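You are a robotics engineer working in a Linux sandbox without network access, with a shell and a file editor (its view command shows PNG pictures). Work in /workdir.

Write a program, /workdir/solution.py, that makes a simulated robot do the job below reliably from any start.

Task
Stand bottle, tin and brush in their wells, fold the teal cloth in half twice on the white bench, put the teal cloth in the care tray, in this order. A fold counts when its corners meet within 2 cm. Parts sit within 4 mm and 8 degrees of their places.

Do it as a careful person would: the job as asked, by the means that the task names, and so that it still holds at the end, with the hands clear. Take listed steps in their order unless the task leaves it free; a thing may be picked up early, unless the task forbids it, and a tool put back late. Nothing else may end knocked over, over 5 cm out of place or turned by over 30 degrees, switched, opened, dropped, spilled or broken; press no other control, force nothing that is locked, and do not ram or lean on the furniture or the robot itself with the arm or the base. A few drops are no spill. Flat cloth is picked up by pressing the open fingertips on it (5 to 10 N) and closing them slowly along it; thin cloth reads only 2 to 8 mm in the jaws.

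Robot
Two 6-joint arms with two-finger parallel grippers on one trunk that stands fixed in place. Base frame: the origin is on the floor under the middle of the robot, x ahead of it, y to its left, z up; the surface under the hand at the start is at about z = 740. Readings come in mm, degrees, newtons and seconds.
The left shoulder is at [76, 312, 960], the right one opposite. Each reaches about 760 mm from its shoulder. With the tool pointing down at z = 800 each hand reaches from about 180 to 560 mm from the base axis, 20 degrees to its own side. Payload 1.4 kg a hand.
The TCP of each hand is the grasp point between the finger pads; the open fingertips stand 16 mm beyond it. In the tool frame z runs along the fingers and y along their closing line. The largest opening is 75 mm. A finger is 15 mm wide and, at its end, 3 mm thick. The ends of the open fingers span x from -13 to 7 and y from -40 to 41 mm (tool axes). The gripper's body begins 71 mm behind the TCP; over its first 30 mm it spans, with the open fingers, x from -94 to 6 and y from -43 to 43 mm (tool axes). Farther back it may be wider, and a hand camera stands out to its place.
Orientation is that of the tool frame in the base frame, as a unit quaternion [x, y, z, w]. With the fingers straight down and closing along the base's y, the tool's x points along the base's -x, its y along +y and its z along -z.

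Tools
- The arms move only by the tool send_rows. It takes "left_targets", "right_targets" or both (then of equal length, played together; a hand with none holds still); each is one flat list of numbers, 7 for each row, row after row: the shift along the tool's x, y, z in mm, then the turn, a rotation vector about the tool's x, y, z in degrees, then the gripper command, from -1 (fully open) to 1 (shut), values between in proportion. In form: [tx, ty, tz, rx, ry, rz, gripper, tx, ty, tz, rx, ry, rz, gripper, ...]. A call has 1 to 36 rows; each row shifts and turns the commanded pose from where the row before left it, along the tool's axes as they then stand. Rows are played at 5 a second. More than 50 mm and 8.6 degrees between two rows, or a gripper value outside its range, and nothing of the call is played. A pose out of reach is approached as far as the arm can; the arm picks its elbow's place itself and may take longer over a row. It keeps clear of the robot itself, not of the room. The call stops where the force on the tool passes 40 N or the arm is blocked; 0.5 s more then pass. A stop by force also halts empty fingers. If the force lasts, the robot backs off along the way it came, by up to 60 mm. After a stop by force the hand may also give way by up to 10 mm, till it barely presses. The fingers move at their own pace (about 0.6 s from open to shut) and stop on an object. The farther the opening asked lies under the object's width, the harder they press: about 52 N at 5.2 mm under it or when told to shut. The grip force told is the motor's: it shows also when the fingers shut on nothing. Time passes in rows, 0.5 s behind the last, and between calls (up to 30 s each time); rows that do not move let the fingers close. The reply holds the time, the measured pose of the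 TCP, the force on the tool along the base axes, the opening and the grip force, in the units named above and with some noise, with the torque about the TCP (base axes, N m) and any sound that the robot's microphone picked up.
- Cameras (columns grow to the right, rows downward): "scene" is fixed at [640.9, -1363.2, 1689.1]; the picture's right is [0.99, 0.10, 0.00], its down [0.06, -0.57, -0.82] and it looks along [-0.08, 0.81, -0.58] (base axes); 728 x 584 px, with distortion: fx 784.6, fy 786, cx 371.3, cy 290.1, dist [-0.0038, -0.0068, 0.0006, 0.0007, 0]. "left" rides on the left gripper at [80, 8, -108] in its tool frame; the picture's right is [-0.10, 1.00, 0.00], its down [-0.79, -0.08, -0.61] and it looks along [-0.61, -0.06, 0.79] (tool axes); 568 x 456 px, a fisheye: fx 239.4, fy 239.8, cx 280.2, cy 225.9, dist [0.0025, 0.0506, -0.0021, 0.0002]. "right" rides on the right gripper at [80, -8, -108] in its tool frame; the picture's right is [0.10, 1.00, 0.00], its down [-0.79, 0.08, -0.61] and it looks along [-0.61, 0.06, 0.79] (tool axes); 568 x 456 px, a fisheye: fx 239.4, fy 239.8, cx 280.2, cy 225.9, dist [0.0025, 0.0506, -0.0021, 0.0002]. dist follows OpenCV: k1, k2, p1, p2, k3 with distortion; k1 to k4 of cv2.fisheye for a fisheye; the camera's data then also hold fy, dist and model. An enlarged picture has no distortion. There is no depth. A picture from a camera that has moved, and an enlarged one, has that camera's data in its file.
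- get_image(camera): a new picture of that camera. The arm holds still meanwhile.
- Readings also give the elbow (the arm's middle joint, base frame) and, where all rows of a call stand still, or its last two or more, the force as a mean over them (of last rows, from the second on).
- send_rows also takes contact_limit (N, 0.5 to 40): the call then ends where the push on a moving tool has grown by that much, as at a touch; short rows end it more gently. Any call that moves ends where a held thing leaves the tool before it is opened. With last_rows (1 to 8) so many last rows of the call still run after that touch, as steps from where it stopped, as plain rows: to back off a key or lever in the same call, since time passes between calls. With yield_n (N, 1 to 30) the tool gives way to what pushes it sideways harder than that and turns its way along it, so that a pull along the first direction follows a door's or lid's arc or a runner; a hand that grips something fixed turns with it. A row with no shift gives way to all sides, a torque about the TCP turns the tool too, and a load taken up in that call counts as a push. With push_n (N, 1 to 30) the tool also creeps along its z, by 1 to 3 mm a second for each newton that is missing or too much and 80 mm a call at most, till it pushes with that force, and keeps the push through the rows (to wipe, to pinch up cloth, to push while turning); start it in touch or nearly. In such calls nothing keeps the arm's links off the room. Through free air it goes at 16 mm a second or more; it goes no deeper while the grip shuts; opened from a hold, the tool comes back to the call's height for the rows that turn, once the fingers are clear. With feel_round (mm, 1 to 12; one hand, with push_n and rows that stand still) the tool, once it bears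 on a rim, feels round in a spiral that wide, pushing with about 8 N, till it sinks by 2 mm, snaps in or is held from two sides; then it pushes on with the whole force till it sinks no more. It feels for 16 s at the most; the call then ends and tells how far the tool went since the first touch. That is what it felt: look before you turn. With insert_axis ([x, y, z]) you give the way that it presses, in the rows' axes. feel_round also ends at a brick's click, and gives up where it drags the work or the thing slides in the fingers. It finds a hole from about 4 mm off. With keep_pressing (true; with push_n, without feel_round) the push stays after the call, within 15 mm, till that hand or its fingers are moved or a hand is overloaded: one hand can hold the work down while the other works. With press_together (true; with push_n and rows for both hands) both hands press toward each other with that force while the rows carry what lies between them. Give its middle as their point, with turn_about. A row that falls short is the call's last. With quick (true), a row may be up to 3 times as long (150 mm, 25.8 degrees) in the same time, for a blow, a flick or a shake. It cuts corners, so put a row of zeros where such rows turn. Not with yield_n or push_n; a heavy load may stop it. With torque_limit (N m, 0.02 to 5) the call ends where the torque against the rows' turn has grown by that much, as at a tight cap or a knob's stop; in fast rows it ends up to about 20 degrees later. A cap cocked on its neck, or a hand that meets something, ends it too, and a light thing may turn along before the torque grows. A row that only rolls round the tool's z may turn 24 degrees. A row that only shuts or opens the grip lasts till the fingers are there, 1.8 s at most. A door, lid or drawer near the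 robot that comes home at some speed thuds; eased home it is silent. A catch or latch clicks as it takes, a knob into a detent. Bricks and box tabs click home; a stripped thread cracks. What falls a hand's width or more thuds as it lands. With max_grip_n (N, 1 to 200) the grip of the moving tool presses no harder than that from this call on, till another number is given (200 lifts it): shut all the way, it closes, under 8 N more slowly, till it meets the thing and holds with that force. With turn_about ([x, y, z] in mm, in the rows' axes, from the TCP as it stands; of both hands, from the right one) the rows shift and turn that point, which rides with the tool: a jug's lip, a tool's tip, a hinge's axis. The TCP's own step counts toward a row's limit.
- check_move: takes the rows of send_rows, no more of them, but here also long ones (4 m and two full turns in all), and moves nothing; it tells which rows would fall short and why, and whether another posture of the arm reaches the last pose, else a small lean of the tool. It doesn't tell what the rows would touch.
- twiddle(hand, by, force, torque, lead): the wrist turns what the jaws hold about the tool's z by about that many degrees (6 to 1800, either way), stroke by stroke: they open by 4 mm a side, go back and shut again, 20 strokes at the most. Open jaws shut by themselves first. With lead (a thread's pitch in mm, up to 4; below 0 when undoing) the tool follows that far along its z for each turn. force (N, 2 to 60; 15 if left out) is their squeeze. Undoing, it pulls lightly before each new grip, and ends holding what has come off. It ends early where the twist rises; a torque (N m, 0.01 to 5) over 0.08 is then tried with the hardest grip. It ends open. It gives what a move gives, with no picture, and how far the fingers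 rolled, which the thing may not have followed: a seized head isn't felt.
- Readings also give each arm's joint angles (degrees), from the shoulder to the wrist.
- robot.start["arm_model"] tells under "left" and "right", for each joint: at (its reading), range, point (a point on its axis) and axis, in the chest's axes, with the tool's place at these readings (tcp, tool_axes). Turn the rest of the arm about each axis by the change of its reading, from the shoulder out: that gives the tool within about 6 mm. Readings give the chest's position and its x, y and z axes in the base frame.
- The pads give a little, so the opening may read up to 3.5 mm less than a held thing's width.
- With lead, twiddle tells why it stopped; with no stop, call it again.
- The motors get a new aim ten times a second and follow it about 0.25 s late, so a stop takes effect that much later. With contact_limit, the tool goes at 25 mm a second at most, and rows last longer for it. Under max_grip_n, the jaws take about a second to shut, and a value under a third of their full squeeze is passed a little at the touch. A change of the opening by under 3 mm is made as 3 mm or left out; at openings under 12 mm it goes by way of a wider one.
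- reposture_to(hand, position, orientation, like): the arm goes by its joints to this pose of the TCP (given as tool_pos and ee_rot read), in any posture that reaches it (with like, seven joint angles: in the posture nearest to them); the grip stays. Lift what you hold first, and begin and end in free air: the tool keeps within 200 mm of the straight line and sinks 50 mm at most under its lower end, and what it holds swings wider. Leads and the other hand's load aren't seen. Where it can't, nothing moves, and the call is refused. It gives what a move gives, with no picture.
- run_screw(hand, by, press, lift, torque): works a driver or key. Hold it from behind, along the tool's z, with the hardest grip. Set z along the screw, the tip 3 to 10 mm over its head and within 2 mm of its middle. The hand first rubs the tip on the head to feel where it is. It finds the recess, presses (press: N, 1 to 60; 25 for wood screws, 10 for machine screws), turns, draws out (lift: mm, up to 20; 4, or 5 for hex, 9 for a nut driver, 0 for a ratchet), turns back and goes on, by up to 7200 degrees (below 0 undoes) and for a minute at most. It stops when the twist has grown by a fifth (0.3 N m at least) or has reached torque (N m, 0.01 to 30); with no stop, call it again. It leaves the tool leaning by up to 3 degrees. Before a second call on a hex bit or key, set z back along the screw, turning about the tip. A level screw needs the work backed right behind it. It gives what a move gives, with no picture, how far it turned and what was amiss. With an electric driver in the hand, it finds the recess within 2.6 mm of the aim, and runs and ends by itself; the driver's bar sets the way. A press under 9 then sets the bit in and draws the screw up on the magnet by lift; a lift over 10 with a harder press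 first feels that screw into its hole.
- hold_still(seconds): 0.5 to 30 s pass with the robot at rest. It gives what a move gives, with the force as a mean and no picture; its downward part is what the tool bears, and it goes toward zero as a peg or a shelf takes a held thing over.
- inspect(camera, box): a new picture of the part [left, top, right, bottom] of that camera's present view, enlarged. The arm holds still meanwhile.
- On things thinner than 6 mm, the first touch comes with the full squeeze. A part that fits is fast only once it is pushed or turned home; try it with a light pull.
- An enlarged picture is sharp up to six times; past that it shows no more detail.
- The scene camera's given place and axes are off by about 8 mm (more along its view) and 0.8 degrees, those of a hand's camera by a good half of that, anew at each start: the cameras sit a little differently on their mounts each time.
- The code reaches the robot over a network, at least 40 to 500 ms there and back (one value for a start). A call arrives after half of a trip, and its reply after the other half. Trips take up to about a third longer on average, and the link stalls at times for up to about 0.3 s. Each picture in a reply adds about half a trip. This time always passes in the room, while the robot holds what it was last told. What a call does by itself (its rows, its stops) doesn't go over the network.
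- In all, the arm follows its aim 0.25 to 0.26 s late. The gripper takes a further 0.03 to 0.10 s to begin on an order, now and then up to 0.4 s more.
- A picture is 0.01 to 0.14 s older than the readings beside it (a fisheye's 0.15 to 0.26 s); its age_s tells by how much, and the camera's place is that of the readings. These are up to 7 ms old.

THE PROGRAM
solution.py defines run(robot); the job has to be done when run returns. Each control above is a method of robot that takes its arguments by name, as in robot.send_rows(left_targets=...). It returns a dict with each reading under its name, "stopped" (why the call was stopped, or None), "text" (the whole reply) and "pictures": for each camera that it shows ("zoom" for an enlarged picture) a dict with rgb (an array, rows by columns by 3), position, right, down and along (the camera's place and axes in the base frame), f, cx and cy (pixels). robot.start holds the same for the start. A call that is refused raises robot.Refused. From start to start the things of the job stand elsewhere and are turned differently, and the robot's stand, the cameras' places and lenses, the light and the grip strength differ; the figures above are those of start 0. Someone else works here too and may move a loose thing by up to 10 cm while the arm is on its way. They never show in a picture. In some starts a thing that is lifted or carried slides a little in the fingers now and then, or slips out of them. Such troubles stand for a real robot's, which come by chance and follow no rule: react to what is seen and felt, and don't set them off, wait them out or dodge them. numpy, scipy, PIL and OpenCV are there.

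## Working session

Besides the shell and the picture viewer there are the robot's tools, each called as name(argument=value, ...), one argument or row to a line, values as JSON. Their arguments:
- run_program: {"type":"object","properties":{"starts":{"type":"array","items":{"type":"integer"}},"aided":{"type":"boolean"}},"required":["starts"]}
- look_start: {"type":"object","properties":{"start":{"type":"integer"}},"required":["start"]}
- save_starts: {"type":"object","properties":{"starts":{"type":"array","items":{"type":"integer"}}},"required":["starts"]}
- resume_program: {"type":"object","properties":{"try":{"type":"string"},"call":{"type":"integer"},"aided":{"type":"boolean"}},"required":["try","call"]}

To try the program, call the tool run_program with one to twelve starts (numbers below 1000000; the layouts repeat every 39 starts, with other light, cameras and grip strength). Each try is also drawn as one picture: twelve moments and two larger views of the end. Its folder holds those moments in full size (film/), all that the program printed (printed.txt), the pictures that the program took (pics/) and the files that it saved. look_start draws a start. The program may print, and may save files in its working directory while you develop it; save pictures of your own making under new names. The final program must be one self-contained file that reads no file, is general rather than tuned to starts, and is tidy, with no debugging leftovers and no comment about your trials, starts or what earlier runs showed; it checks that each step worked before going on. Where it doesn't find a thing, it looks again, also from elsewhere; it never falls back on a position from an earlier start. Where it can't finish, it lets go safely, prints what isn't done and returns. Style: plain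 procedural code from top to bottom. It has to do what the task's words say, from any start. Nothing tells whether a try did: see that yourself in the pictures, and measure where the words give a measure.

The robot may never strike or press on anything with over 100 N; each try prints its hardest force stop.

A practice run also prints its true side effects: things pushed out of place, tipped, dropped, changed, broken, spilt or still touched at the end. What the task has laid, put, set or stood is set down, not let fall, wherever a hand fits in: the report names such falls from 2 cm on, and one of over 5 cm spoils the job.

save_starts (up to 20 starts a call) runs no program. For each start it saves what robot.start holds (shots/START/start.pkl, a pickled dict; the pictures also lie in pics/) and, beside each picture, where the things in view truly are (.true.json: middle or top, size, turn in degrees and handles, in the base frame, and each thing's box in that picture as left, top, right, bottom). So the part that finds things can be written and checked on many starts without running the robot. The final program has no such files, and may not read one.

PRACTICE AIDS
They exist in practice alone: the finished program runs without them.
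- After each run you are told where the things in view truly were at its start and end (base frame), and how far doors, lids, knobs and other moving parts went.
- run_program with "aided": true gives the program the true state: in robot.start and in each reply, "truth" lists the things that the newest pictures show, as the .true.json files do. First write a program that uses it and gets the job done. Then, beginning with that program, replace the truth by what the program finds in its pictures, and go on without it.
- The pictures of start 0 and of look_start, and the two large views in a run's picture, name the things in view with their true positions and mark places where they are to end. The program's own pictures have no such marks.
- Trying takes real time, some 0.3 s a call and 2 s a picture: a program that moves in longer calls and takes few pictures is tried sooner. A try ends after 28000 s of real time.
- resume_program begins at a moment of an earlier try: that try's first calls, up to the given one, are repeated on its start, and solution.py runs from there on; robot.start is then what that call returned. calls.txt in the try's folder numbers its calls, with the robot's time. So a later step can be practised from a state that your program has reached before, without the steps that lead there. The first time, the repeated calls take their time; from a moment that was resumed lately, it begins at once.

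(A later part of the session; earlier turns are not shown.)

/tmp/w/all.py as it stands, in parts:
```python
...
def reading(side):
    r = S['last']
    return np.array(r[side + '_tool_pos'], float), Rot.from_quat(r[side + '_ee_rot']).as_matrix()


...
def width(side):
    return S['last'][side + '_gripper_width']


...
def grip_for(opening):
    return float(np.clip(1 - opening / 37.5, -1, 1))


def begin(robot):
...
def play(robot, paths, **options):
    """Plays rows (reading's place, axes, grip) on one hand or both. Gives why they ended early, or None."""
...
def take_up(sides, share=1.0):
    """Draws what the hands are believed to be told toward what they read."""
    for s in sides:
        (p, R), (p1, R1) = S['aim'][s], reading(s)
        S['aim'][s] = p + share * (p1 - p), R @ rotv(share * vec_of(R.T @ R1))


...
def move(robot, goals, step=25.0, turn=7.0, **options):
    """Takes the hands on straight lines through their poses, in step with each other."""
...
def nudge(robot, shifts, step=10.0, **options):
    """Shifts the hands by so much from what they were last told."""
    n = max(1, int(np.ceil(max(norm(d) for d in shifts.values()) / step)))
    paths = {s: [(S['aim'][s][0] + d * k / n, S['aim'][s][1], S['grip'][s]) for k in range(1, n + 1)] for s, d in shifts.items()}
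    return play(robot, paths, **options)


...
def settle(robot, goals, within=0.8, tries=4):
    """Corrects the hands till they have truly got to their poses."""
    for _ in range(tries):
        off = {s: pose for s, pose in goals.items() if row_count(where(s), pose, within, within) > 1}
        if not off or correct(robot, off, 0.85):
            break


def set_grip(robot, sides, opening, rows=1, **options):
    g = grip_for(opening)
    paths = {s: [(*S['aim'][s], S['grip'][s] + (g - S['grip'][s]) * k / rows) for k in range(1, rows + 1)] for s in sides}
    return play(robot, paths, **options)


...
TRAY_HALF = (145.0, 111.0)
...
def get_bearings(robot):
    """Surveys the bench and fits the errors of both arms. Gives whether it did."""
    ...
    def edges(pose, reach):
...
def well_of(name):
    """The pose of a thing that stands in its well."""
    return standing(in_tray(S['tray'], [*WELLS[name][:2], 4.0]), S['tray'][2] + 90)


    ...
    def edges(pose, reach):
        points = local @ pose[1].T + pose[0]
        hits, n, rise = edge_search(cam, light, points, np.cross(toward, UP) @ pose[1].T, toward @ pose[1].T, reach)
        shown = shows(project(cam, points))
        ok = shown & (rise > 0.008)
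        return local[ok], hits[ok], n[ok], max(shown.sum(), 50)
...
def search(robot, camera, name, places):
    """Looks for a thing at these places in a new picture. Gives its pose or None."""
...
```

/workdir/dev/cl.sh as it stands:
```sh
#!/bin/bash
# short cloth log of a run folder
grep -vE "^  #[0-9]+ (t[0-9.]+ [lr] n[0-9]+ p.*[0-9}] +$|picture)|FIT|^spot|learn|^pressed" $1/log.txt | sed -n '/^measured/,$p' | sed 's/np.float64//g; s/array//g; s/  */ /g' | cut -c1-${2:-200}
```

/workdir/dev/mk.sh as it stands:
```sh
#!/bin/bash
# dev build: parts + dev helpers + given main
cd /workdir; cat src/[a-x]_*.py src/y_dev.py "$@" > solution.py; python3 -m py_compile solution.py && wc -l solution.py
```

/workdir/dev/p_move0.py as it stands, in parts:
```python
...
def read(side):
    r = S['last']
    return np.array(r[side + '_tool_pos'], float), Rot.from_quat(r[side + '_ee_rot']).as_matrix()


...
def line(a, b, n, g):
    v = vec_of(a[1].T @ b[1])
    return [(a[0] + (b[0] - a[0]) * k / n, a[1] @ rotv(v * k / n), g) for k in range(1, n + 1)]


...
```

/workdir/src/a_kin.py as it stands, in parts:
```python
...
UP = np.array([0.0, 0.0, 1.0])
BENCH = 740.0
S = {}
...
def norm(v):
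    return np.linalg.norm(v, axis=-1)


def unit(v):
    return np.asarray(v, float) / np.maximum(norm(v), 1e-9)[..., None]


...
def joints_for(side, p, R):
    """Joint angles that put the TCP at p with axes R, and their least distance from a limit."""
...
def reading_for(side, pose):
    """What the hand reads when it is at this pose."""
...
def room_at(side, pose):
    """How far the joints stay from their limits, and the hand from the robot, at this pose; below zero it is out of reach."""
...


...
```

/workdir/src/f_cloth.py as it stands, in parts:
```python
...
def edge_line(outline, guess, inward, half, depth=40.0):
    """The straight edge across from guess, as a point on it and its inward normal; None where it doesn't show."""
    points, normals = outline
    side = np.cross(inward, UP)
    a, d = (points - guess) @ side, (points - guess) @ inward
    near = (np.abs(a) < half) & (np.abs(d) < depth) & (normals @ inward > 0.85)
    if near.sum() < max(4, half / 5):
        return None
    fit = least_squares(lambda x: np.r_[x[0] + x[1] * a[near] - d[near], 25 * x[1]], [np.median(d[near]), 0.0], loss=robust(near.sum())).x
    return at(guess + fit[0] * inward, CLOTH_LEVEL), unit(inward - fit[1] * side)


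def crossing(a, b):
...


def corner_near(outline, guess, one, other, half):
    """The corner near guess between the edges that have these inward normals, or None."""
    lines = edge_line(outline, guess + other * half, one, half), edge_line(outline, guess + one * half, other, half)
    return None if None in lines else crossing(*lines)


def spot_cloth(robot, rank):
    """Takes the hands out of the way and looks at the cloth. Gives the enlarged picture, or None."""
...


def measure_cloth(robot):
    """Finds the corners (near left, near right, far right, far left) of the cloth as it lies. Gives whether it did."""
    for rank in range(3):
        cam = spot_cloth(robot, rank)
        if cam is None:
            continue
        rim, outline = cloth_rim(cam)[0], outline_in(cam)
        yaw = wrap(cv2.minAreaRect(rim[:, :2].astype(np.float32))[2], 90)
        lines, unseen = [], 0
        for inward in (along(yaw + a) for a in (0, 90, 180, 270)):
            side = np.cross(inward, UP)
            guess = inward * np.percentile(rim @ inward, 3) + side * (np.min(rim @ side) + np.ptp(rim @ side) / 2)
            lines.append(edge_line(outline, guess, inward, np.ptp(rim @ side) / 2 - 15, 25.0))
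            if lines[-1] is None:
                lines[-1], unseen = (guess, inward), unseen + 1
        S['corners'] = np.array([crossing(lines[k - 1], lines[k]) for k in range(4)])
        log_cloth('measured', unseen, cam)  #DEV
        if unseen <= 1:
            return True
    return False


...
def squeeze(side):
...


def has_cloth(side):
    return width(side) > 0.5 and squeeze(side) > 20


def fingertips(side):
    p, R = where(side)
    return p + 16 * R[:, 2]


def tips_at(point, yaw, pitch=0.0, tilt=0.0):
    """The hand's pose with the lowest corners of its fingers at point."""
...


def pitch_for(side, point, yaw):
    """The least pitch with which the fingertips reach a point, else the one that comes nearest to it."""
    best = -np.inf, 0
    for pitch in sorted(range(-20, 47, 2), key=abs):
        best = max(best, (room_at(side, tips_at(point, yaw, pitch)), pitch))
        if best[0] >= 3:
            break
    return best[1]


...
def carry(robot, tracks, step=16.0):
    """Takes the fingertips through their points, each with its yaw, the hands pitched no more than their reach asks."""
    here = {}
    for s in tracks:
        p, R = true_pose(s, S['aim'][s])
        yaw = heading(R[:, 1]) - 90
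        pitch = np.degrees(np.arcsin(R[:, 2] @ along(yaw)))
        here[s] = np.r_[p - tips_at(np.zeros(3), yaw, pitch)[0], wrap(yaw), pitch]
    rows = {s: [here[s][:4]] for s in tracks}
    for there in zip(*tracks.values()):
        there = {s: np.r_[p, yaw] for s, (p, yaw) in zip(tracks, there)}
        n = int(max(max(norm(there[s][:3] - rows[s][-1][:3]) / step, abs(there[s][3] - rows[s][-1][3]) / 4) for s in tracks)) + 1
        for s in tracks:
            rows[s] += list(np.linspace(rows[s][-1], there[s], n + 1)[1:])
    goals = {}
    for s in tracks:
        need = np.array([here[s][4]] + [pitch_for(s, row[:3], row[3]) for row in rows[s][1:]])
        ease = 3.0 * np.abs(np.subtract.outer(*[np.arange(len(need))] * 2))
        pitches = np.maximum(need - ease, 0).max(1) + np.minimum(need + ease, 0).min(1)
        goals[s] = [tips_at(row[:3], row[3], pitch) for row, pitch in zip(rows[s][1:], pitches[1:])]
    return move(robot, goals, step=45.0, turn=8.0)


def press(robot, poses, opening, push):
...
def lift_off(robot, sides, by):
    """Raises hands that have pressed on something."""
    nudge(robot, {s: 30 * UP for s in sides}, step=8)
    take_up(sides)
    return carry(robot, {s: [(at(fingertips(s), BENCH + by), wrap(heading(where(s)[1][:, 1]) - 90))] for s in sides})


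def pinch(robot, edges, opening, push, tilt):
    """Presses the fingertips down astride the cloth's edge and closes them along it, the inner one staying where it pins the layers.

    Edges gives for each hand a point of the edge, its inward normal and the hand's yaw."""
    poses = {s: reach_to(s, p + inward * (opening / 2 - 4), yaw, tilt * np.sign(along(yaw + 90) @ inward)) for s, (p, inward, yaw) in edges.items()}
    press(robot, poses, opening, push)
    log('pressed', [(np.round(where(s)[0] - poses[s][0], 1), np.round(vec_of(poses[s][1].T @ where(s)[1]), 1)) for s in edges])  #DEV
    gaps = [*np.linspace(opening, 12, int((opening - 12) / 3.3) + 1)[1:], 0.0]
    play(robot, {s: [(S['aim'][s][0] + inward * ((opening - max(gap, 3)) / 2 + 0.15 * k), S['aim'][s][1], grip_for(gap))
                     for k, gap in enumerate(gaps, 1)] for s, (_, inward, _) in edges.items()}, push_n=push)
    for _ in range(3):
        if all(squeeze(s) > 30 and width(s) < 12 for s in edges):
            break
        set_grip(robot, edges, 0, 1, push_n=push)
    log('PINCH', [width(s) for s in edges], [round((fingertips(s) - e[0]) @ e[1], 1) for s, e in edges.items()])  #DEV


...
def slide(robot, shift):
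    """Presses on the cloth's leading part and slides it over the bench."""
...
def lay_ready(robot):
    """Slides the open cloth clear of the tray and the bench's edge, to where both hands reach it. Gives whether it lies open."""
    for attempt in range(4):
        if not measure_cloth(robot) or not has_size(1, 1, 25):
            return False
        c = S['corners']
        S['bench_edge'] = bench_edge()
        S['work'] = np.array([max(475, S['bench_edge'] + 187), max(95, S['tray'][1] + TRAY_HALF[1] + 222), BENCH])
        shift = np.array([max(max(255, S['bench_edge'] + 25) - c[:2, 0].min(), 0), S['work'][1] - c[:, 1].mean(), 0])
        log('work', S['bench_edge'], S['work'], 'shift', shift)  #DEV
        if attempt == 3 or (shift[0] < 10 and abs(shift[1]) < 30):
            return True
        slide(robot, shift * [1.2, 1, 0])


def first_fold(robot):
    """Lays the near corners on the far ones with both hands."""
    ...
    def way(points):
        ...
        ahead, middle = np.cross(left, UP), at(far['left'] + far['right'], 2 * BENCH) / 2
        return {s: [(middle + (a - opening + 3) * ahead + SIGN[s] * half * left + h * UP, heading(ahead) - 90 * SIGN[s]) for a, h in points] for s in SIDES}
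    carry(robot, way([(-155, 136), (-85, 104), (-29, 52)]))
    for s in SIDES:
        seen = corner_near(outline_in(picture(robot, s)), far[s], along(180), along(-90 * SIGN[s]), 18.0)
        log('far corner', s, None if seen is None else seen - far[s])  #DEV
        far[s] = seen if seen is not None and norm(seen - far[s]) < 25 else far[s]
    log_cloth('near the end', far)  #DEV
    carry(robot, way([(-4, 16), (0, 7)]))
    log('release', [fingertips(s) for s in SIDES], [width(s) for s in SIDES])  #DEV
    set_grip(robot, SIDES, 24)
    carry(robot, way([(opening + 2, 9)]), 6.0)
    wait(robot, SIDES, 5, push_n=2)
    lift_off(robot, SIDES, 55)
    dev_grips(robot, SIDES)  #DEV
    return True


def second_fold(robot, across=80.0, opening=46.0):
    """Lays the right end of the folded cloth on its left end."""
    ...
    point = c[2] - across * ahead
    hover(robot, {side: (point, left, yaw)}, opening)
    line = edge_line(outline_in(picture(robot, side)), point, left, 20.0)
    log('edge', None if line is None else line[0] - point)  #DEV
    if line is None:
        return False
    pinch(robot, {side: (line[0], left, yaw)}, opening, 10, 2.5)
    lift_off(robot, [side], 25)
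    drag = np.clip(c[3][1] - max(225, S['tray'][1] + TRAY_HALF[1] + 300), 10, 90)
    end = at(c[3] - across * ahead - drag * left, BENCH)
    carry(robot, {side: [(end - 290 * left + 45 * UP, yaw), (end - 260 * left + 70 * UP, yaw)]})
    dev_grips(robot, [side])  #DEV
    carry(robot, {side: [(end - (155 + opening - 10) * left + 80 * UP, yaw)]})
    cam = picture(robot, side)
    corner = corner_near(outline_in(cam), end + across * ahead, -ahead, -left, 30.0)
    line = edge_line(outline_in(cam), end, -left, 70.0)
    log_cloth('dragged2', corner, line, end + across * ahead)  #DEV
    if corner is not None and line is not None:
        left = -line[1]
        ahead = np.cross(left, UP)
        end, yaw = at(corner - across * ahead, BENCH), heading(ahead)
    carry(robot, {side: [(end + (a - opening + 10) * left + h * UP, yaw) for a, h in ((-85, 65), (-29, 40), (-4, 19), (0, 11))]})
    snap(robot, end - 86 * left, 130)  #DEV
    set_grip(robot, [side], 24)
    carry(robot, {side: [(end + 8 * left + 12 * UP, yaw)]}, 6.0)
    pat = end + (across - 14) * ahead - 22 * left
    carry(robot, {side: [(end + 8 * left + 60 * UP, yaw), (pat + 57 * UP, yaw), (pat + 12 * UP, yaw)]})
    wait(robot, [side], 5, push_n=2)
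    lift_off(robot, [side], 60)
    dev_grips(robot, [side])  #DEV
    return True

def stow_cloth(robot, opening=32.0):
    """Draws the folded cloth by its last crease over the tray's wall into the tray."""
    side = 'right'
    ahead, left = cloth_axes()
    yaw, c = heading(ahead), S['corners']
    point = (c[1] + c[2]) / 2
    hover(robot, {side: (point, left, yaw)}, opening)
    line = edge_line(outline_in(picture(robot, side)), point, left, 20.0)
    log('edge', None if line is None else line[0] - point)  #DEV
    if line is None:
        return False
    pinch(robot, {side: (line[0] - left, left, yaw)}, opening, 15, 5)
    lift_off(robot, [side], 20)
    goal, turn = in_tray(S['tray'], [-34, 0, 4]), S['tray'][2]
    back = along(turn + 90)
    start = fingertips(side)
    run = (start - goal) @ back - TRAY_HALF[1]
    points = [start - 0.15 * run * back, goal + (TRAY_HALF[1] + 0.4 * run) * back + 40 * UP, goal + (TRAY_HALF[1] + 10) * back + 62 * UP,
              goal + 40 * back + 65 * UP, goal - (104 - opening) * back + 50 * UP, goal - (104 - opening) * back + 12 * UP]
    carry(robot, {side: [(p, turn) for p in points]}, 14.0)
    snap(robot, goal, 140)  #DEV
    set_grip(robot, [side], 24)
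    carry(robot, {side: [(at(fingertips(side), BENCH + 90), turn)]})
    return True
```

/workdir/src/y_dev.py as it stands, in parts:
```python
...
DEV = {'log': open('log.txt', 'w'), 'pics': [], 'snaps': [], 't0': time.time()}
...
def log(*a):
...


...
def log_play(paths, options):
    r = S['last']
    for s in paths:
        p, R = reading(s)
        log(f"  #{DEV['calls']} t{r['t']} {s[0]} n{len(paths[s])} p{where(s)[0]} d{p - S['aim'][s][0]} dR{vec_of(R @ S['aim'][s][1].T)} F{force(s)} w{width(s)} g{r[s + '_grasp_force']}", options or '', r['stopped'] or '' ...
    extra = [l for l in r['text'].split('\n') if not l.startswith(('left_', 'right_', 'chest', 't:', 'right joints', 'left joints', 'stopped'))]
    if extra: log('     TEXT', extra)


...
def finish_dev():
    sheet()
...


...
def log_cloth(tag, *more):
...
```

```bash
cd /workdir && python3 - <<'E'
s=open('src/f_cloth.py').read()
def rep(a,b,cnt=1):
    global s
    assert a in s, a
    s=s.replace(a,b) if cnt==0 else s.replace(a,b,cnt)
rep('''    lines = edge_line(outline, guess + other * half, one, half), edge_line(outline, guess + one * half, other, half)
    return None if None in lines else crossing(*lines)
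''','''    corner = None
    for half, depth in ((half, 40.0), (11.0, 10.0)):
        lines = [edge_line(outline, guess + b * (half + 1), a, half, depth) for a, b in ((one, other), (other, one))]
        if None in lines:
            break
        corner = guess = crossing(*lines)
    return corner
''')
rep('''        S['corners'] = np.array([crossing(lines[k - 1], lines[k]) for k in range(4)])
''','''        rough = [crossing(lines[k - 1], lines[k]) for k in range(4)]
        fine = [corner_near(outline, rough[k], lines[k - 1][1], lines[k][1], 25.0) for k in range(4)]
        S['corners'] = np.array([a if b is None else b for a, b in zip(rough, fine)])
''')
rep("np.r_[x[0] + x[1] * a[near] - d[near], 25 * x[1]]","np.r_[x[0] + x[1] * a[near] - d[near], 8 * x[1]]")
rep("    return width(side) > 0.5 and squeeze(side) > 20\n",'''    return width(side) > 0.5


def plies(side):
    """About how many layers of cloth the jaws hold."""
    return width(side) / (1.5 - 0.009 * squeeze(side))
''')
rep('''        best = max(best, (room_at(side, tips_at(point, yaw, pitch)), pitch))
''','''        pose = tips_at(point, yaw, pitch)
        room = room_at(side, pose)
        best = max(best, (min(room, joints_for(side, *reading_for(side, pose))[0][2] - 43) if room > 0 else room - 50, pitch))
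''')
rep('''    nudge(robot, {s: 30 * UP for s in sides}, step=8)
    take_up(sides)
''','''    low = {s: reading(s)[0][2] for s in sides}
    for rise in (24, 12, 12, 12, 12):
        down = {s: rise * UP for s in sides if reading(s)[0][2] < low[s] + 6}
        if down:
            nudge(robot, down, step=8)
    take_up(sides)
''')
rep('''def pinch(robot, edges, opening, push, tilt):''','''def pinch(robot, edges, opening, push, tilt, gap=4.0):''')
rep("p + inward * (opening / 2 - 4), yaw, tilt","p + inward * (opening / 2 - gap), yaw, tilt")
rep('''    gaps = [*np.linspace(opening, 12, int((opening - 12) / 3.3) + 1)[1:], 0.0]
    play(robot, {s: [(S['aim'][s][0] + inward * ((opening - max(gap, 3)) / 2 + 0.15 * k), S['aim'][s][1], grip_for(gap))
                     for k, gap in enumerate(gaps, 1)] for s, (_, inward, _) in edges.items()}, push_n=push)
    for _ in range(3):
        if all(squeeze(s) > 30 and width(s) < 12 for s in edges):
            break
        set_grip(robot, edges, 0, 1, push_n=push)
    log('PINCH', [width(s) for s in edges], ''','''    steps = [*np.linspace(opening, 12, int((opening - 12) / 3.3) + 1)[1:], 0.0]
    play(robot, {s: [(S['aim'][s][0] + inward * ((opening - max(w, 3)) / 2 + 0.15 * k), S['aim'][s][1], grip_for(w))
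                     for k, w in enumerate(steps, 1)] for s, (_, inward, _) in edges.items()}, push_n=push)
    for _ in range(2):
        if any(width(s) > 10.5 for s in edges):
            set_grip(robot, edges, 0, 1, push_n=push)
    log('PINCH', [(width(s), squeeze(s), round(plies(s), 1)) for s in edges], ''')
rep("np.array([max(475, S['bench_edge'] + 187), max(95, S['tray'][1] + TRAY_HALF[1] + 222), BENCH])","np.array([max(470, S['bench_edge'] + 178), max(130, S['tray'][1] + TRAY_HALF[1] + 215), BENCH])")
rep("(shift[0] < 10 and abs(shift[1]) < 30)","(shift[0] < 10 and abs(shift[1]) < 25)")
rep("slide(robot, shift * [1.2, 1, 0])","slide(robot, shift + 8 * unit(shift))")
rep('''    carry(robot, way([(-4, 16), (0, 7)]))
''','''    settle(robot, carry(robot, way([(-4, 16), (0, 7)])), 1.5, 2)
''')
rep('''    return move(robot, goals, step=45.0, turn=8.0)
''','''    move(robot, goals, step=45.0, turn=8.0)
    return {s: poses[-1] for s, poses in goals.items()}
''')
rep('''    drag = np.clip(c[3][1] - max(225, S['tray'][1] + TRAY_HALF[1] + 300), 10, 90)
''','''    passes_bottle = well_of('bottle')[0][0] < c[2][0] + 35
    drag = max(c[3][1] - max(185, S['tray'][1] + TRAY_HALF[1] + (320 if passes_bottle else 230)), 10)
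''')
rep('''    carry(robot, {side: [(end + (a - opening + 10) * left + h * UP, yaw) for a, h in ((-85, 65), (-29, 40), (-4, 19), (0, 11))]})
''','''    settle(robot, carry(robot, {side: [(end + (a - opening + 10) * left + h * UP, yaw) for a, h in ((-85, 65), (-29, 40), (-4, 19), (0, 11))]}), 1.5, 2)
    log('release', fingertips(side), width(side))  #DEV
''')
rep("def stow_cloth(robot, opening=32.0):","def stow_cloth(robot, opening=37.0, gap=9.0):")
rep("pinch(robot, {side: (line[0] - left, left, yaw)}, opening, 15, 5)","pinch(robot, {side: (line[0], left, yaw)}, opening, 13, 5, gap)")
rep("(104 - opening) * back","72 * back",0)
open('src/f_cloth.py','w').write(s)
s=open('src/y_dev.py').read()
rep('''    if extra: log('     TEXT', extra)''','''    extra = [l for l in extra if not l.startswith('stops so far')]
    if extra: log('     TEXT', extra)''')
open('src/y_dev.py','w').write(s)
E
cat > dev/m13.py <<'E'


def run(robot):
    import os, re
    n = int(re.search(r'start(\d+)', os.getcwd()).group(1)); k = n // 39
    try:
        begin(robot)
        assert get_bearings(robot)
        log_cloth('surveyed')
        ok = lay_ready(robot) and first_fold(robot) and measure_cloth(robot)
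        across = (86, 78, 70)[k % 3]
        log('PAR', across)
        ok = ok and second_fold(robot, across) and measure_cloth(robot) and stow_cloth(robot)
        cam = spot_cloth(robot, 0); log_cloth('end', cam)
    finally:
        finish_dev()
E
dev/mk.sh dev/m13.py
```

```text
2108 solution.py
```

run_program(
  starts=[9,22,31,35,48,61,70,74,87,100,109,113],
  aided=true,
)

```text
start 9: the program ran to its end; ended at 203 s after 129 calls; force stops 0; side effects: none; picture: runs/024_start9/film.png
truly, at the start (base frame, mm): polish bottle middle [583.0, 402.0, 797.0], turned 16.0 degrees; wax tin middle [348.0, 379.0, 756.0], turned -12.0 degrees; upholstery brush middle [430.0, 552.0, 758.0], turned 23.0 degrees; teal cloth middle [472.0, 139.0, 741.0], its own corners [[297.0, 318.0, 741.0], [297.0, -25.0, 741.0], [638.0, -33.0, 741.0], [639.0, 311.0, 741.0]], 100% lying open; white bench top [595.0, 135.0, 740.0], turned -90.0 degrees; care tray top [411.0, -175.0, 744.0], turned -90.0 degrees; care tray middle [445.0, -175.0, 752.0], turned -90.0 degrees
truly, at the end (base frame, mm): polish bottle middle [583.0, 402.0, 797.0], turned 16.0 degrees; wax tin middle [348.0, 379.0, 756.0], turned -12.0 degrees; upholstery brush middle [430.0, 552.0, 758.0], turned 23.0 degrees; teal cloth middle [392.0, -194.0, 749.0], its own corners [[464.0, -110.0, 746.0], [463.0, -98.0, 748.0], [470.0, -113.0, 754.0], [457.0, -109.0, 745.0]], 27% lying open; white bench top [595.0, 135.0, 740.0], turned -90.0 degrees; care tray top [411.0, -175.0, 744.0], turned -90.0 degrees; care tray middle [445.0, -175.0, 752.0], turned -90.0 degrees

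start 22: the program ran to its end; ended at 105 s after 63 calls; force stops 0; side effects: none; picture: runs/024_start22/film.png
truly, at the start (base frame, mm): polish bottle middle [565.0, 404.0, 797.0], turned 11.0 degrees; wax tin middle [473.0, 426.0, 756.0], turned -64.0 degrees; upholstery brush middle [325.0, 354.0, 758.0], turned -99.0 degrees; teal cloth middle [490.0, 110.0, 741.0], its own corners [[335.0, 307.0, 741.0], [298.0, -35.0, 741.0], [636.0, -79.0, 741.0], [674.0, 262.0, 741.0]], 100% lying open; white bench top [545.0, 85.0, 740.0], turned -90.0 degrees; care tray top [361.0, -225.0, 744.0], turned -90.0 degrees; care tray middle [395.0, -225.0, 752.0], turned -90.0 degrees
truly, at the end (base frame, mm): polish bottle middle [565.0, 404.0, 797.0], turned 11.0 degrees; wax tin middle [473.0, 426.0, 756.0], turned -64.0 degrees; upholstery brush middle [325.0, 354.0, 758.0], turned -99.0 degrees; teal cloth middle [492.0, 154.0, 741.0], its own corners [[338.0, 349.0, 741.0], [302.0, 8.0, 741.0], [638.0, -35.0, 741.0], [675.0, 307.0, 741.0]], 100% lying open; white bench top [545.0, 85.0, 740.0], turned -90.0 degrees; care tray top [361.0, -225.0, 744.0], turned -90.0 degrees; care tray middle [395.0, -225.0, 752.0], turned -90.0 degrees

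start 31: the program ran to its end; ended at 241 s after 145 calls; force stops 0; side effects: none; picture: runs/024_start31/film.png
truly, at the start (base frame, mm): polish bottle middle [504.0, 446.0, 797.0], turned -155.0 degrees; wax tin middle [378.0, 519.0, 756.0], turned 102.0 degrees; upholstery brush middle [320.0, 422.0, 758.0], turned -87.0 degrees; teal cloth middle [465.0, 178.0, 741.0], its own corners [[260.0, 322.0, 741.0], [323.0, -16.0, 741.0], [660.0, 40.0, 741.0], [597.0, 378.0, 741.0]], 100% lying open; white bench top [545.0, 135.0, 740.0], turned -90.0 degrees; care tray top [361.0, -175.0, 744.0], turned -90.0 degrees; care tray middle [395.0, -175.0, 752.0], turned -90.0 degrees
truly, at the end (base frame, mm): polish bottle middle [504.0, 446.0, 797.0], turned -155.0 degrees; wax tin middle [378.0, 519.0, 756.0], turned 102.0 degrees; upholstery brush middle [320.0, 422.0, 758.0], turned -87.0 degrees; teal cloth middle [341.0, -186.0, 750.0], its own corners [[400.0, -94.0, 746.0], [418.0, -89.0, 745.0], [424.0, -102.0, 752.0], [385.0, -95.0, 745.0]], 28% lying open; white bench top [545.0, 135.0, 740.0], turned -90.0 degrees; care tray top [361.0, -175.0, 744.0], turned -90.0 degrees; care tray middle [395.0, -175.0, 752.0], turned -90.0 degrees

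start 35: the program ran to its end; ended at 154 s after 130 calls; force stops 0; side effects: none; picture: runs/024_start35/film.png
truly, at the start (base frame, mm): polish bottle middle [411.0, 470.0, 797.0], turned -111.0 degrees; wax tin middle [302.0, 489.0, 756.0], turned 40.0 degrees; upholstery brush middle [300.0, 381.0, 758.0], turned 31.0 degrees; teal cloth middle [395.0, 98.0, 741.0], its own corners [[220.0, 277.0, 741.0], [220.0, -66.0, 741.0], [561.0, -74.0, 741.0], [562.0, 270.0, 741.0]], 100% lying open; white bench top [495.0, 85.0, 740.0], turned -90.0 degrees; care tray top [311.0, -225.0, 744.0], turned -90.0 degrees; care tray middle [345.0, -225.0, 752.0], turned -90.0 degrees
truly, at the end (base frame, mm): polish bottle middle [411.0, 470.0, 797.0], turned -111.0 degrees; wax tin middle [302.0, 489.0, 756.0], turned 40.0 degrees; upholstery brush middle [300.0, 381.0, 758.0], turned 31.0 degrees; teal cloth middle [442.0, 170.0, 745.0], its own corners [[528.0, 236.0, 742.0], [541.0, 248.0, 741.0], [542.0, 239.0, 746.0], [515.0, 238.0, 741.0]], 29% lying open; white bench top [495.0, 85.0, 740.0], turned -90.0 degrees; care tray top [311.0, -225.0, 744.0], turned -90.0 degrees; care tray middle [345.0, -225.0, 752.0], turned -90.0 degrees

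start 48: the program ran to its end; ended at 177 s after 131 calls; force stops 0; side effects: none; picture: runs/024_start48/film.png
truly, at the start (base frame, mm): polish bottle middle [583.0, 402.0, 797.0], turned 16.0 degrees; wax tin middle [348.0, 379.0, 756.0], turned -12.0 degrees; upholstery brush middle [430.0, 552.0, 758.0], turned 23.0 degrees; teal cloth middle [472.0, 139.0, 741.0], its own corners [[297.0, 318.0, 741.0], [297.0, -25.0, 741.0], [638.0, -33.0, 741.0], [639.0, 311.0, 741.0]], 100% lying open; white bench top [595.0, 135.0, 740.0], turned -90.0 degrees; care tray top [411.0, -175.0, 744.0], turned -90.0 degrees; care tray middle [445.0, -175.0, 752.0], turned -90.0 degrees
truly, at the end (base frame, mm): polish bottle middle [583.0, 402.0, 797.0], turned 16.0 degrees; wax tin middle [348.0, 379.0, 756.0], turned -12.0 degrees; upholstery brush middle [430.0, 552.0, 758.0], turned 23.0 degrees; teal cloth middle [396.0, -175.0, 750.0], its own corners [[467.0, -92.0, 746.0], [473.0, -78.0, 745.0], [487.0, -109.0, 754.0], [458.0, -92.0, 745.0]], 28% lying open; white bench top [595.0, 135.0, 740.0], turned -90.0 degrees; care tray top [411.0, -175.0, 744.0], turned -90.0 degrees; care tray middle [445.0, -175.0, 752.0], turned -90.0 degrees

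start 61: the program ran to its end; ended at 228 s after 131 calls; force stops 0; side effects: none; picture: runs/024_start61/film.png
truly, at the start (base frame, mm): polish bottle middle [565.0, 404.0, 797.0], turned 11.0 degrees; wax tin middle [473.0, 426.0, 756.0], turned -64.0 degrees; upholstery brush middle [325.0, 354.0, 758.0], turned -99.0 degrees; teal cloth middle [490.0, 110.0, 741.0], its own corners [[335.0, 307.0, 741.0], [298.0, -35.0, 741.0], [636.0, -79.0, 741.0], [674.0, 262.0, 741.0]], 100% lying open; white bench top [545.0, 85.0, 740.0], turned -90.0 degrees; care tray top [361.0, -225.0, 744.0], turned -90.0 degrees; care tray middle [395.0, -225.0, 752.0], turned -90.0 degrees
truly, at the end (base frame, mm): polish bottle middle [565.0, 404.0, 797.0], turned 11.0 degrees; wax tin middle [473.0, 426.0, 756.0], turned -64.0 degrees; upholstery brush middle [325.0, 354.0, 758.0], turned -99.0 degrees; teal cloth middle [336.0, -243.0, 750.0], its own corners [[407.0, -155.0, 745.0], [400.0, -143.0, 745.0], [408.0, -158.0, 753.0], [397.0, -154.0, 745.0]], 26% lying open; white bench top [545.0, 85.0, 740.0], turned -90.0 degrees; care tray top [361.0, -225.0, 744.0], turned -90.0 degrees; care tray middle [395.0, -225.0, 752.0], turned -90.0 degrees

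start 70: the program ran to its end; ended at 210 s after 145 calls; force stops 0; side effects: none; picture: runs/024_start70/film.png
truly, at the start (base frame, mm): polish bottle middle [504.0, 446.0, 797.0], turned -155.0 degrees; wax tin middle [379.0, 519.0, 756.0], turned 102.0 degrees; upholstery brush middle [320.0, 422.0, 758.0], turned -87.0 degrees; teal cloth middle [465.0, 178.0, 741.0], its own corners [[260.0, 321.0, 741.0], [323.0, -16.0, 741.0], [660.0, 40.0, 741.0], [597.0, 377.0, 741.0]], 100% lying open; white bench top [545.0, 135.0, 740.0], turned -90.0 degrees; care tray top [361.0, -175.0, 744.0], turned -90.0 degrees; care tray middle [395.0, -175.0, 752.0], turned -90.0 degrees
truly, at the end (base frame, mm): polish bottle middle [504.0, 446.0, 797.0], turned -155.0 degrees; wax tin middle [379.0, 519.0, 756.0], turned 102.0 degrees; upholstery brush middle [320.0, 422.0, 758.0], turned -87.0 degrees; teal cloth middle [340.0, -195.0, 750.0], its own corners [[414.0, -111.0, 745.0], [408.0, -96.0, 745.0], [423.0, -120.0, 756.0], [407.0, -110.0, 745.0]], 27% lying open; white bench top [545.0, 135.0, 740.0], turned -90.0 degrees; care tray top [361.0, -175.0, 744.0], turned -90.0 degrees; care tray middle [395.0, -175.0, 752.0], turned -90.0 degrees

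start 74: the program ran to its end; ended at 151 s after 132 calls; force stops 0; side effects: none; picture: runs/024_start74/film.png
truly, at the start (base frame, mm): polish bottle middle [411.0, 470.0, 797.0], turned -111.0 degrees; wax tin middle [302.0, 489.0, 756.0], turned 40.0 degrees; upholstery brush middle [300.0, 381.0, 758.0], turned 31.0 degrees; teal cloth middle [395.0, 98.0, 741.0], its own corners [[220.0, 277.0, 741.0], [220.0, -66.0, 741.0], [561.0, -74.0, 741.0], [562.0, 270.0, 741.0]], 100% lying open; white bench top [495.0, 85.0, 740.0], turned -90.0 degrees; care tray top [311.0, -225.0, 744.0], turned -90.0 degrees; care tray middle [345.0, -225.0, 752.0], turned -90.0 degrees
truly, at the end (base frame, mm): polish bottle middle [411.0, 470.0, 797.0], turned -111.0 degrees; wax tin middle [302.0, 489.0, 756.0], turned 40.0 degrees; upholstery brush middle [300.0, 381.0, 758.0], turned 31.0 degrees; teal cloth middle [408.0, 158.0, 745.0], its own corners [[490.0, 229.0, 742.0], [501.0, 241.0, 741.0], [502.0, 231.0, 746.0], [477.0, 232.0, 741.0]], 29% lying open; white bench top [495.0, 85.0, 740.0], turned -90.0 degrees; care tray top [311.0, -225.0, 744.0], turned -90.0 degrees; care tray middle [345.0, -225.0, 752.0], turned -90.0 degrees

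start 87: the program ran to its end; ended at 216 s after 129 calls; force stops 0; side effects: none; picture: runs/024_start87/film.png
truly, at the start (base frame, mm): polish bottle middle [583.0, 402.0, 797.0], turned 16.0 degrees; wax tin middle [348.0, 379.0, 756.0], turned -12.0 degrees; upholstery brush middle [430.0, 552.0, 758.0], turned 23.0 degrees; teal cloth middle [472.0, 139.0, 741.0], its own corners [[297.0, 318.0, 741.0], [297.0, -25.0, 741.0], [638.0, -33.0, 741.0], [639.0, 311.0, 741.0]], 100% lying open; white bench top [595.0, 135.0, 740.0], turned -90.0 degrees; care tray top [411.0, -175.0, 744.0], turned -90.0 degrees; care tray middle [445.0, -175.0, 752.0], turned -90.0 degrees
truly, at the end (base frame, mm): polish bottle middle [583.0, 402.0, 797.0], turned 16.0 degrees; wax tin middle [348.0, 379.0, 756.0], turned -12.0 degrees; upholstery brush middle [430.0, 552.0, 758.0], turned 23.0 degrees; teal cloth middle [396.0, -177.0, 750.0], its own corners [[468.0, -93.0, 746.0], [474.0, -76.0, 745.0], [485.0, -109.0, 753.0], [456.0, -94.0, 745.0]], 29% lying open; white bench top [595.0, 135.0, 740.0], turned -90.0 degrees; care tray top [411.0, -175.0, 744.0], turned -90.0 degrees; care tray middle [445.0, -175.0, 752.0], turned -90.0 degrees

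start 100: the program ran to its end; ended at 200 s after 131 calls; force stops 0; side effects: none; picture: runs/024_start100/film.png
truly, at the start (base frame, mm): polish bottle middle [565.0, 404.0, 797.0], turned 11.0 degrees; wax tin middle [473.0, 426.0, 756.0], turned -64.0 degrees; upholstery brush middle [325.0, 354.0, 758.0], turned -99.0 degrees; teal cloth middle [490.0, 110.0, 741.0], its own corners [[335.0, 307.0, 741.0], [298.0, -35.0, 741.0], [636.0, -79.0, 741.0], [674.0, 262.0, 741.0]], 100% lying open; white bench top [545.0, 85.0, 740.0], turned -90.0 degrees; care tray top [361.0, -225.0, 744.0], turned -90.0 degrees; care tray middle [395.0, -225.0, 752.0], turned -90.0 degrees
truly, at the end (base frame, mm): polish bottle middle [565.0, 404.0, 797.0], turned 11.0 degrees; wax tin middle [473.0, 426.0, 756.0], turned -64.0 degrees; upholstery brush middle [325.0, 354.0, 758.0], turned -99.0 degrees; teal cloth middle [344.0, -242.0, 750.0], its own corners [[414.0, -158.0, 745.0], [412.0, -144.0, 745.0], [421.0, -158.0, 754.0], [407.0, -157.0, 745.0]], 28% lying open; white bench top [545.0, 85.0, 740.0], turned -90.0 degrees; care tray top [361.0, -225.0, 744.0], turned -90.0 degrees; care tray middle [395.0, -225.0, 752.0], turned -90.0 degrees

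start 109: the program ran to its end; ended at 227 s after 143 calls; force stops 0; side effects: none; picture: runs/024_start109/film.png
truly, at the start (base frame, mm): polish bottle middle [504.0, 446.0, 797.0], turned -155.0 degrees; wax tin middle [379.0, 519.0, 756.0], turned 102.0 degrees; upholstery brush middle [320.0, 422.0, 758.0], turned -87.0 degrees; teal cloth middle [465.0, 178.0, 741.0], its own corners [[260.0, 321.0, 741.0], [323.0, -16.0, 741.0], [660.0, 40.0, 741.0], [597.0, 377.0, 741.0]], 100% lying open; white bench top [545.0, 135.0, 740.0], turned -90.0 degrees; care tray top [361.0, -175.0, 744.0], turned -90.0 degrees; care tray middle [395.0, -175.0, 752.0], turned -90.0 degrees
truly, at the end (base frame, mm): polish bottle middle [504.0, 446.0, 797.0], turned -155.0 degrees; wax tin middle [379.0, 519.0, 756.0], turned 102.0 degrees; upholstery brush middle [320.0, 422.0, 758.0], turned -87.0 degrees; teal cloth middle [329.0, -188.0, 752.0], its own corners [[382.0, -90.0, 746.0], [383.0, -81.0, 748.0], [405.0, -98.0, 750.0], [369.0, -91.0, 745.0]], 27% lying open; white bench top [545.0, 135.0, 740.0], turned -90.0 degrees; care tray top [361.0, -175.0, 744.0], turned -90.0 degrees; care tray middle [395.0, -175.0, 752.0], turned -90.0 degrees

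start 113: the program crashed; ended at 14 s after 17 calls; force stops 0; side effects: none; picture: runs/024_start113/film.png
truly, at the start (base frame, mm): polish bottle middle [411.0, 470.0, 797.0], turned -111.0 degrees; wax tin middle [302.0, 489.0, 756.0], turned 40.0 degrees; upholstery brush middle [300.0, 381.0, 758.0], turned 31.0 degrees; teal cloth middle [395.0, 98.0, 741.0], its own corners [[220.0, 277.0, 741.0], [220.0, -66.0, 741.0], [561.0, -74.0, 741.0], [562.0, 270.0, 741.0]], 100% lying open; white bench top [495.0, 85.0, 740.0], turned -90.0 degrees; care tray top [311.0, -225.0, 744.0], turned -90.0 degrees; care tray middle [345.0, -225.0, 752.0], turned -90.0 degrees
truly, at the end (base frame, mm): polish bottle middle [411.0, 470.0, 797.0], turned -111.0 degrees; wax tin middle [302.0, 489.0, 756.0], turned 40.0 degrees; upholstery brush middle [300.0, 381.0, 758.0], turned 31.0 degrees; teal cloth middle [395.0, 98.0, 741.0], its own corners [[220.0, 277.0, 741.0], [220.0, -66.0, 741.0], [561.0, -74.0, 741.0], [562.0, 270.0, 741.0]], 100% lying open; white bench top [495.0, 85.0, 740.0], turned -90.0 degrees; care tray top [311.0, -225.0, 744.0], turned -90.0 degrees; care tray middle [345.0, -225.0, 752.0], turned -90.0 degrees
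Traceback (most recent call last):
  File "solution.py", line 2100, in run
    assert get_bearings(robot)
           ~~~~~~~~~~~~^^^^^^^
AssertionError
```

```bash
cd /workdir && cat > dev/a23.py <<'E'
import sys,glob,re,ast,numpy as np
for d in sorted(glob.glob(f'/workdir/runs/{sys.argv[1]}_start*'),key=lambda d:(int(d.split('start')[1])%39,int(d.split('start')[1]))):
    L=open(d+'/log.txt').read().replace('np.float64','').split('\n')
    out=[d.split('_')[-1]]
    for i,l in enumerate(L):
        if l.startswith('PINCH'): out.append('P'+re.sub(r'[\[\] ]','',l[5:].split(')] [')[0])+')')
        if l.startswith('PAR'): out.append('\n     '+l)
        if l.startswith(('measured','end')) and i+1<len(L) and 'TRUE' in L[i+1]:
            c=np.array(ast.literal_eval(L[i+1].split('TRUE')[1].split('top')[0].strip()))
            D=np.linalg.norm(c[:,None]-c[None],axis=2)
            if D[0,3]>200: continue
            if D[0,1]>200: out.append(f"F1 c0-c3{(c[0]-c[3]).tolist()} c1-c2{(c[1]-c[2]).tolist()}".replace(', ',','))
            else: out.append(f"{'END' if l.startswith('end') else 'F2'} {(c[:3,:2]-c[3,:2]).tolist()} max {D.max():.0f}".replace(', ',','))
        if 'stopped' in l or 'TEXT' in l: out.append('!'+l.split('stopped')[-1][:60] if 'stopped' in l else '!'+l[12:90])
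    print(' '.join(out))
E
python3 dev/a23.py 024; dev/cl.sh runs/024_start22 | tail -8; dev/cl.sh runs/024_start35 | tail -8; cat runs/024_start113/log.txt | cut -c1-150 | tail -22
```

```text
start9 P(3.1,6.4,2.1),(3.1,7.8,2.2) F1 c0-c3[5,-3,10] c1-c2[-5,6,11] 
     PAR 86 P(4.6,53.9,4.5) F2 [[7,-1],[14,12],[18,3]] max 20 P(2.6,53.3,2.5) END [[7,-1],[6,11],[13,-4]] max 18
start48 P(2.7,10.1,1.9),(2.9,7.1,2.0) F1 c0-c3[8,-5,9] c1-c2[-9,2,13] 
     PAR 78 P(4.3,53.7,4.2) F2 [[10,-4],[17,9],[20,1]] max 22 P(3.8,12.4,2.7) END [[9,0],[15,14],[29,-17]] max 35
start87 P(2.7,13.7,2.0),(3.0,12.2,2.2) F1 c0-c3[10,-3,10] c1-c2[-3,5,11] 
     PAR 70 P(6.3,23.0,4.9) F2 [[13,-1],[22,14],[23,4]] max 26 P(3.6,17.2,2.7) END [[12,1],[18,18],[29,-15]] max 36
start22 !right hand out of reach, approached as far as the arm can: row 3 (row 3: joint 
     PAR 86
start61 P(2.1,60.1,2.2),(2.1,60.2,2.2) F1 c0-c3[8,-3,9] c1-c2[-5,4,11] 
     PAR 78 P(4.6,60.1,4.8) F2 [[10,-1],[10,16],[11,5]] max 19 P(4.2,22.4,3.2) END [[10,-1],[3,11],[11,-4]] max 19
start100 P(2.6,12.1,1.9),(2.2,60.0,2.3) F1 c0-c3[6,-4,7] c1-c2[-8,5,11] 
     PAR 70 P(4.4,60.1,4.6) F2 [[8,-2],[9,13],[16,5]] max 20 P(4.4,15.1,3.2) END [[7,-1],[5,13],[14,-1]] max 19
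start31 P(3.2,8.2,2.2),(2.9,9.1,2.0) F1 c0-c3[12,-5,12] c1-c2[-6,6,15] 
     PAR 86 P(6.5,24.5,5.1) F2 [[15,-3],[34,5],[34,-7]] max 36 P(2.9,12.5,2.1) END [[15,1],[33,5],[39,-8]] max 40
start70 P(3.2,7.6,2.2),(3.0,6.7,2.1) F1 c0-c3[4,0,5] c1-c2[-4,4,10] 
     PAR 78 P(4.6,54.3,4.5) F2 [[6,0],[12,15],[14,6]] max 19 P(3.2,12.2,2.3) END [[7,-1],[1,14],[16,-10]] max 30
start109 P(2.9,7.8,2.0),(2.9,11.5,2.1) F1 c0-c3[9,-4,11] c1-c2[-5,4,11] 
     PAR 70 P(4.8,54.0,4.7) F2 [[12,-2],[21,12],[22,7]] max 24 P(5.5,10.4,3.9) END [[13,1],[14,10],[36,-7]] max 37
start35 P(3.3,6.8,2.3),(3.0,6.1,2.1) F1 c0-c3[7,-3,13] c1-c2[-2,6,12] 
     PAR 86 P(4.5,53.1,4.4) F2 [[13,-2],[26,10],[27,1]] max 28 F2 [[13,-2],[26,10],[27,1]] max 28 F2 [[13,-2],[26,10],[27,1]] max 28 END [[13,-2],[26,10],[27,1]] max 28
start74 P(2.7,8.0,1.9),(2.7,10.3,1.9) F1 c0-c3[9,-4,13] c1-c2[-4,5,12] 
     PAR 78 P(6.2,21.2,4.7) F2 [[13,-3],[24,9],[25,-1]] max 26 F2 [[13,-3],[24,9],[25,-1]] max 26 F2 [[13,-3],[24,9],[25,-1]] max 26 END [[13,-3],[24,9],[25,-1]] max 26
start113
work 168.03641829041317 [470. 130. 740.] shift [ 0. -1. 0.]
 TEXT ['right hand out of reach, approached as far as the arm can: row 3 (row 3: joint 4 at its end (1 is at the shoulder); short by 18.0 mm and 2.0 degrees)']
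corner left [4.6 0.9 0. ]
corner right None
PAR 86
end
 TRUE [[338, 323, 741], [304, -18, 741], [640, -60, 741], [675, 282, 741]] top 742.0 open 1.0 d03 340 d12 339 d01 343 d23 344 d02 487 d13 478
real time 174.21414041519165
 TRUE [[510, 234, 742], [523, 246, 741], [524, 237, 746], [497, 236, 741]] top 763.0 open 0.29 d03 13 d12 10 d01 18 d23 27 d02 15 d13 28
measured 2 [[364, 293], [323, 101], [495, 71], [523, 246]] [195.9 174.3 177.4 166. ]
 TRUE [[510, 234, 742], [523, 246, 741], [524, 237, 746], [497, 236, 741]] top 763.0 open 0.29 d03 13 d12 10 d01 18 d23 27 d02 15 d13 28
measured 2 [[364, 293], [323, 101], [495, 71], [523, 246]] [196. 174.4 177.3 166. ]
 TRUE [[510, 234, 742], [523, 246, 741], [524, 237, 746], [497, 236, 741]] top 763.0 open 0.29 d03 13 d12 10 d01 18 d23 27 d02 15 d13 28
end
 TRUE [[510, 234, 742], [523, 246, 741], [524, 237, 746], [497, 236, 741]] top 763.0 open 0.29 d03 13 d12 10 d01 18 d23 27 d02 15 d13 28
real time 438.9046747684479
  #1 picture scene 
  #2 t3.2 l n11 p[319.6 300.6 998.6] d[-0.4  0.6 -1.4] dR[-0.2  0.3 -0.1] F[-0.3  0.6  0. ] w75.0 g0.0  
  #2 t3.2 r n11 p[ 252.6 -299.8 1000.2] d[2.6 0.2 0.2] dR[-0.6 -0.3 -0.1] F[ 1.3  0.4 -1. ] w75.0 g0.1  
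  #3 picture scene 
  #4 picture scene zoom
  #5 picture scene zoom
  #6 t6.1 l n4 p[251.6 300.9 999.6] d[ 1.6  0.9 -0.4] dR[-0.1 -0.5 -0.1] F[1.5 0.1 1.3] w75.0 g0.1  
  #6 t6.1 r n4 p[ 293.  -408.5  999.6] d[-2.6  1.4 -0.4] dR[-0.2  0.2  0.2] F[-2.9  2.4 -1.1] w75.0 g0.0  
  #7 picture scene 
  #8 picture scene zoom
  #9 picture scene zoom
  #10 t9.5 l n7 p[ 293.1  408.3 1000.7] d[-2.5 -1.6  0.7] dR[ 0.2  0.2 -0. ] F[-1.4 -0.1 -0.3] w75.0 g0.1  
  #10 t9.5 r n7 p[ 294.9 -190.6  999.5] d[-0.7 -0.5 -0.5] dR[0.4 0.1 0.3] F[-1.6 -1.2 -0.9] w75.0 g0.1  
  #11 picture scene 
  #12 picture scene zoom
  #13 picture scene zoom
  #14 t13.0 l n7 p[ 294.8  190.9 1000.9] d[-0.8  0.8  0.9] dR[-0.2 -0.1  0. ] F[0.3 2.4 0.4] w75.0 g0.0  
  #14 t13.0 r n7 p[ 232.4 -381.1 1000.2] d[ 0.2 -0.8  0.2] dR[-0.2  0.3 -0.1] F[ 1.7  0.6 -1.8] w75.0 g0.1  
  #15 picture scene 
  #16 picture scene zoom
  #17 picture scene zoom
real time 36.51009488105774
```

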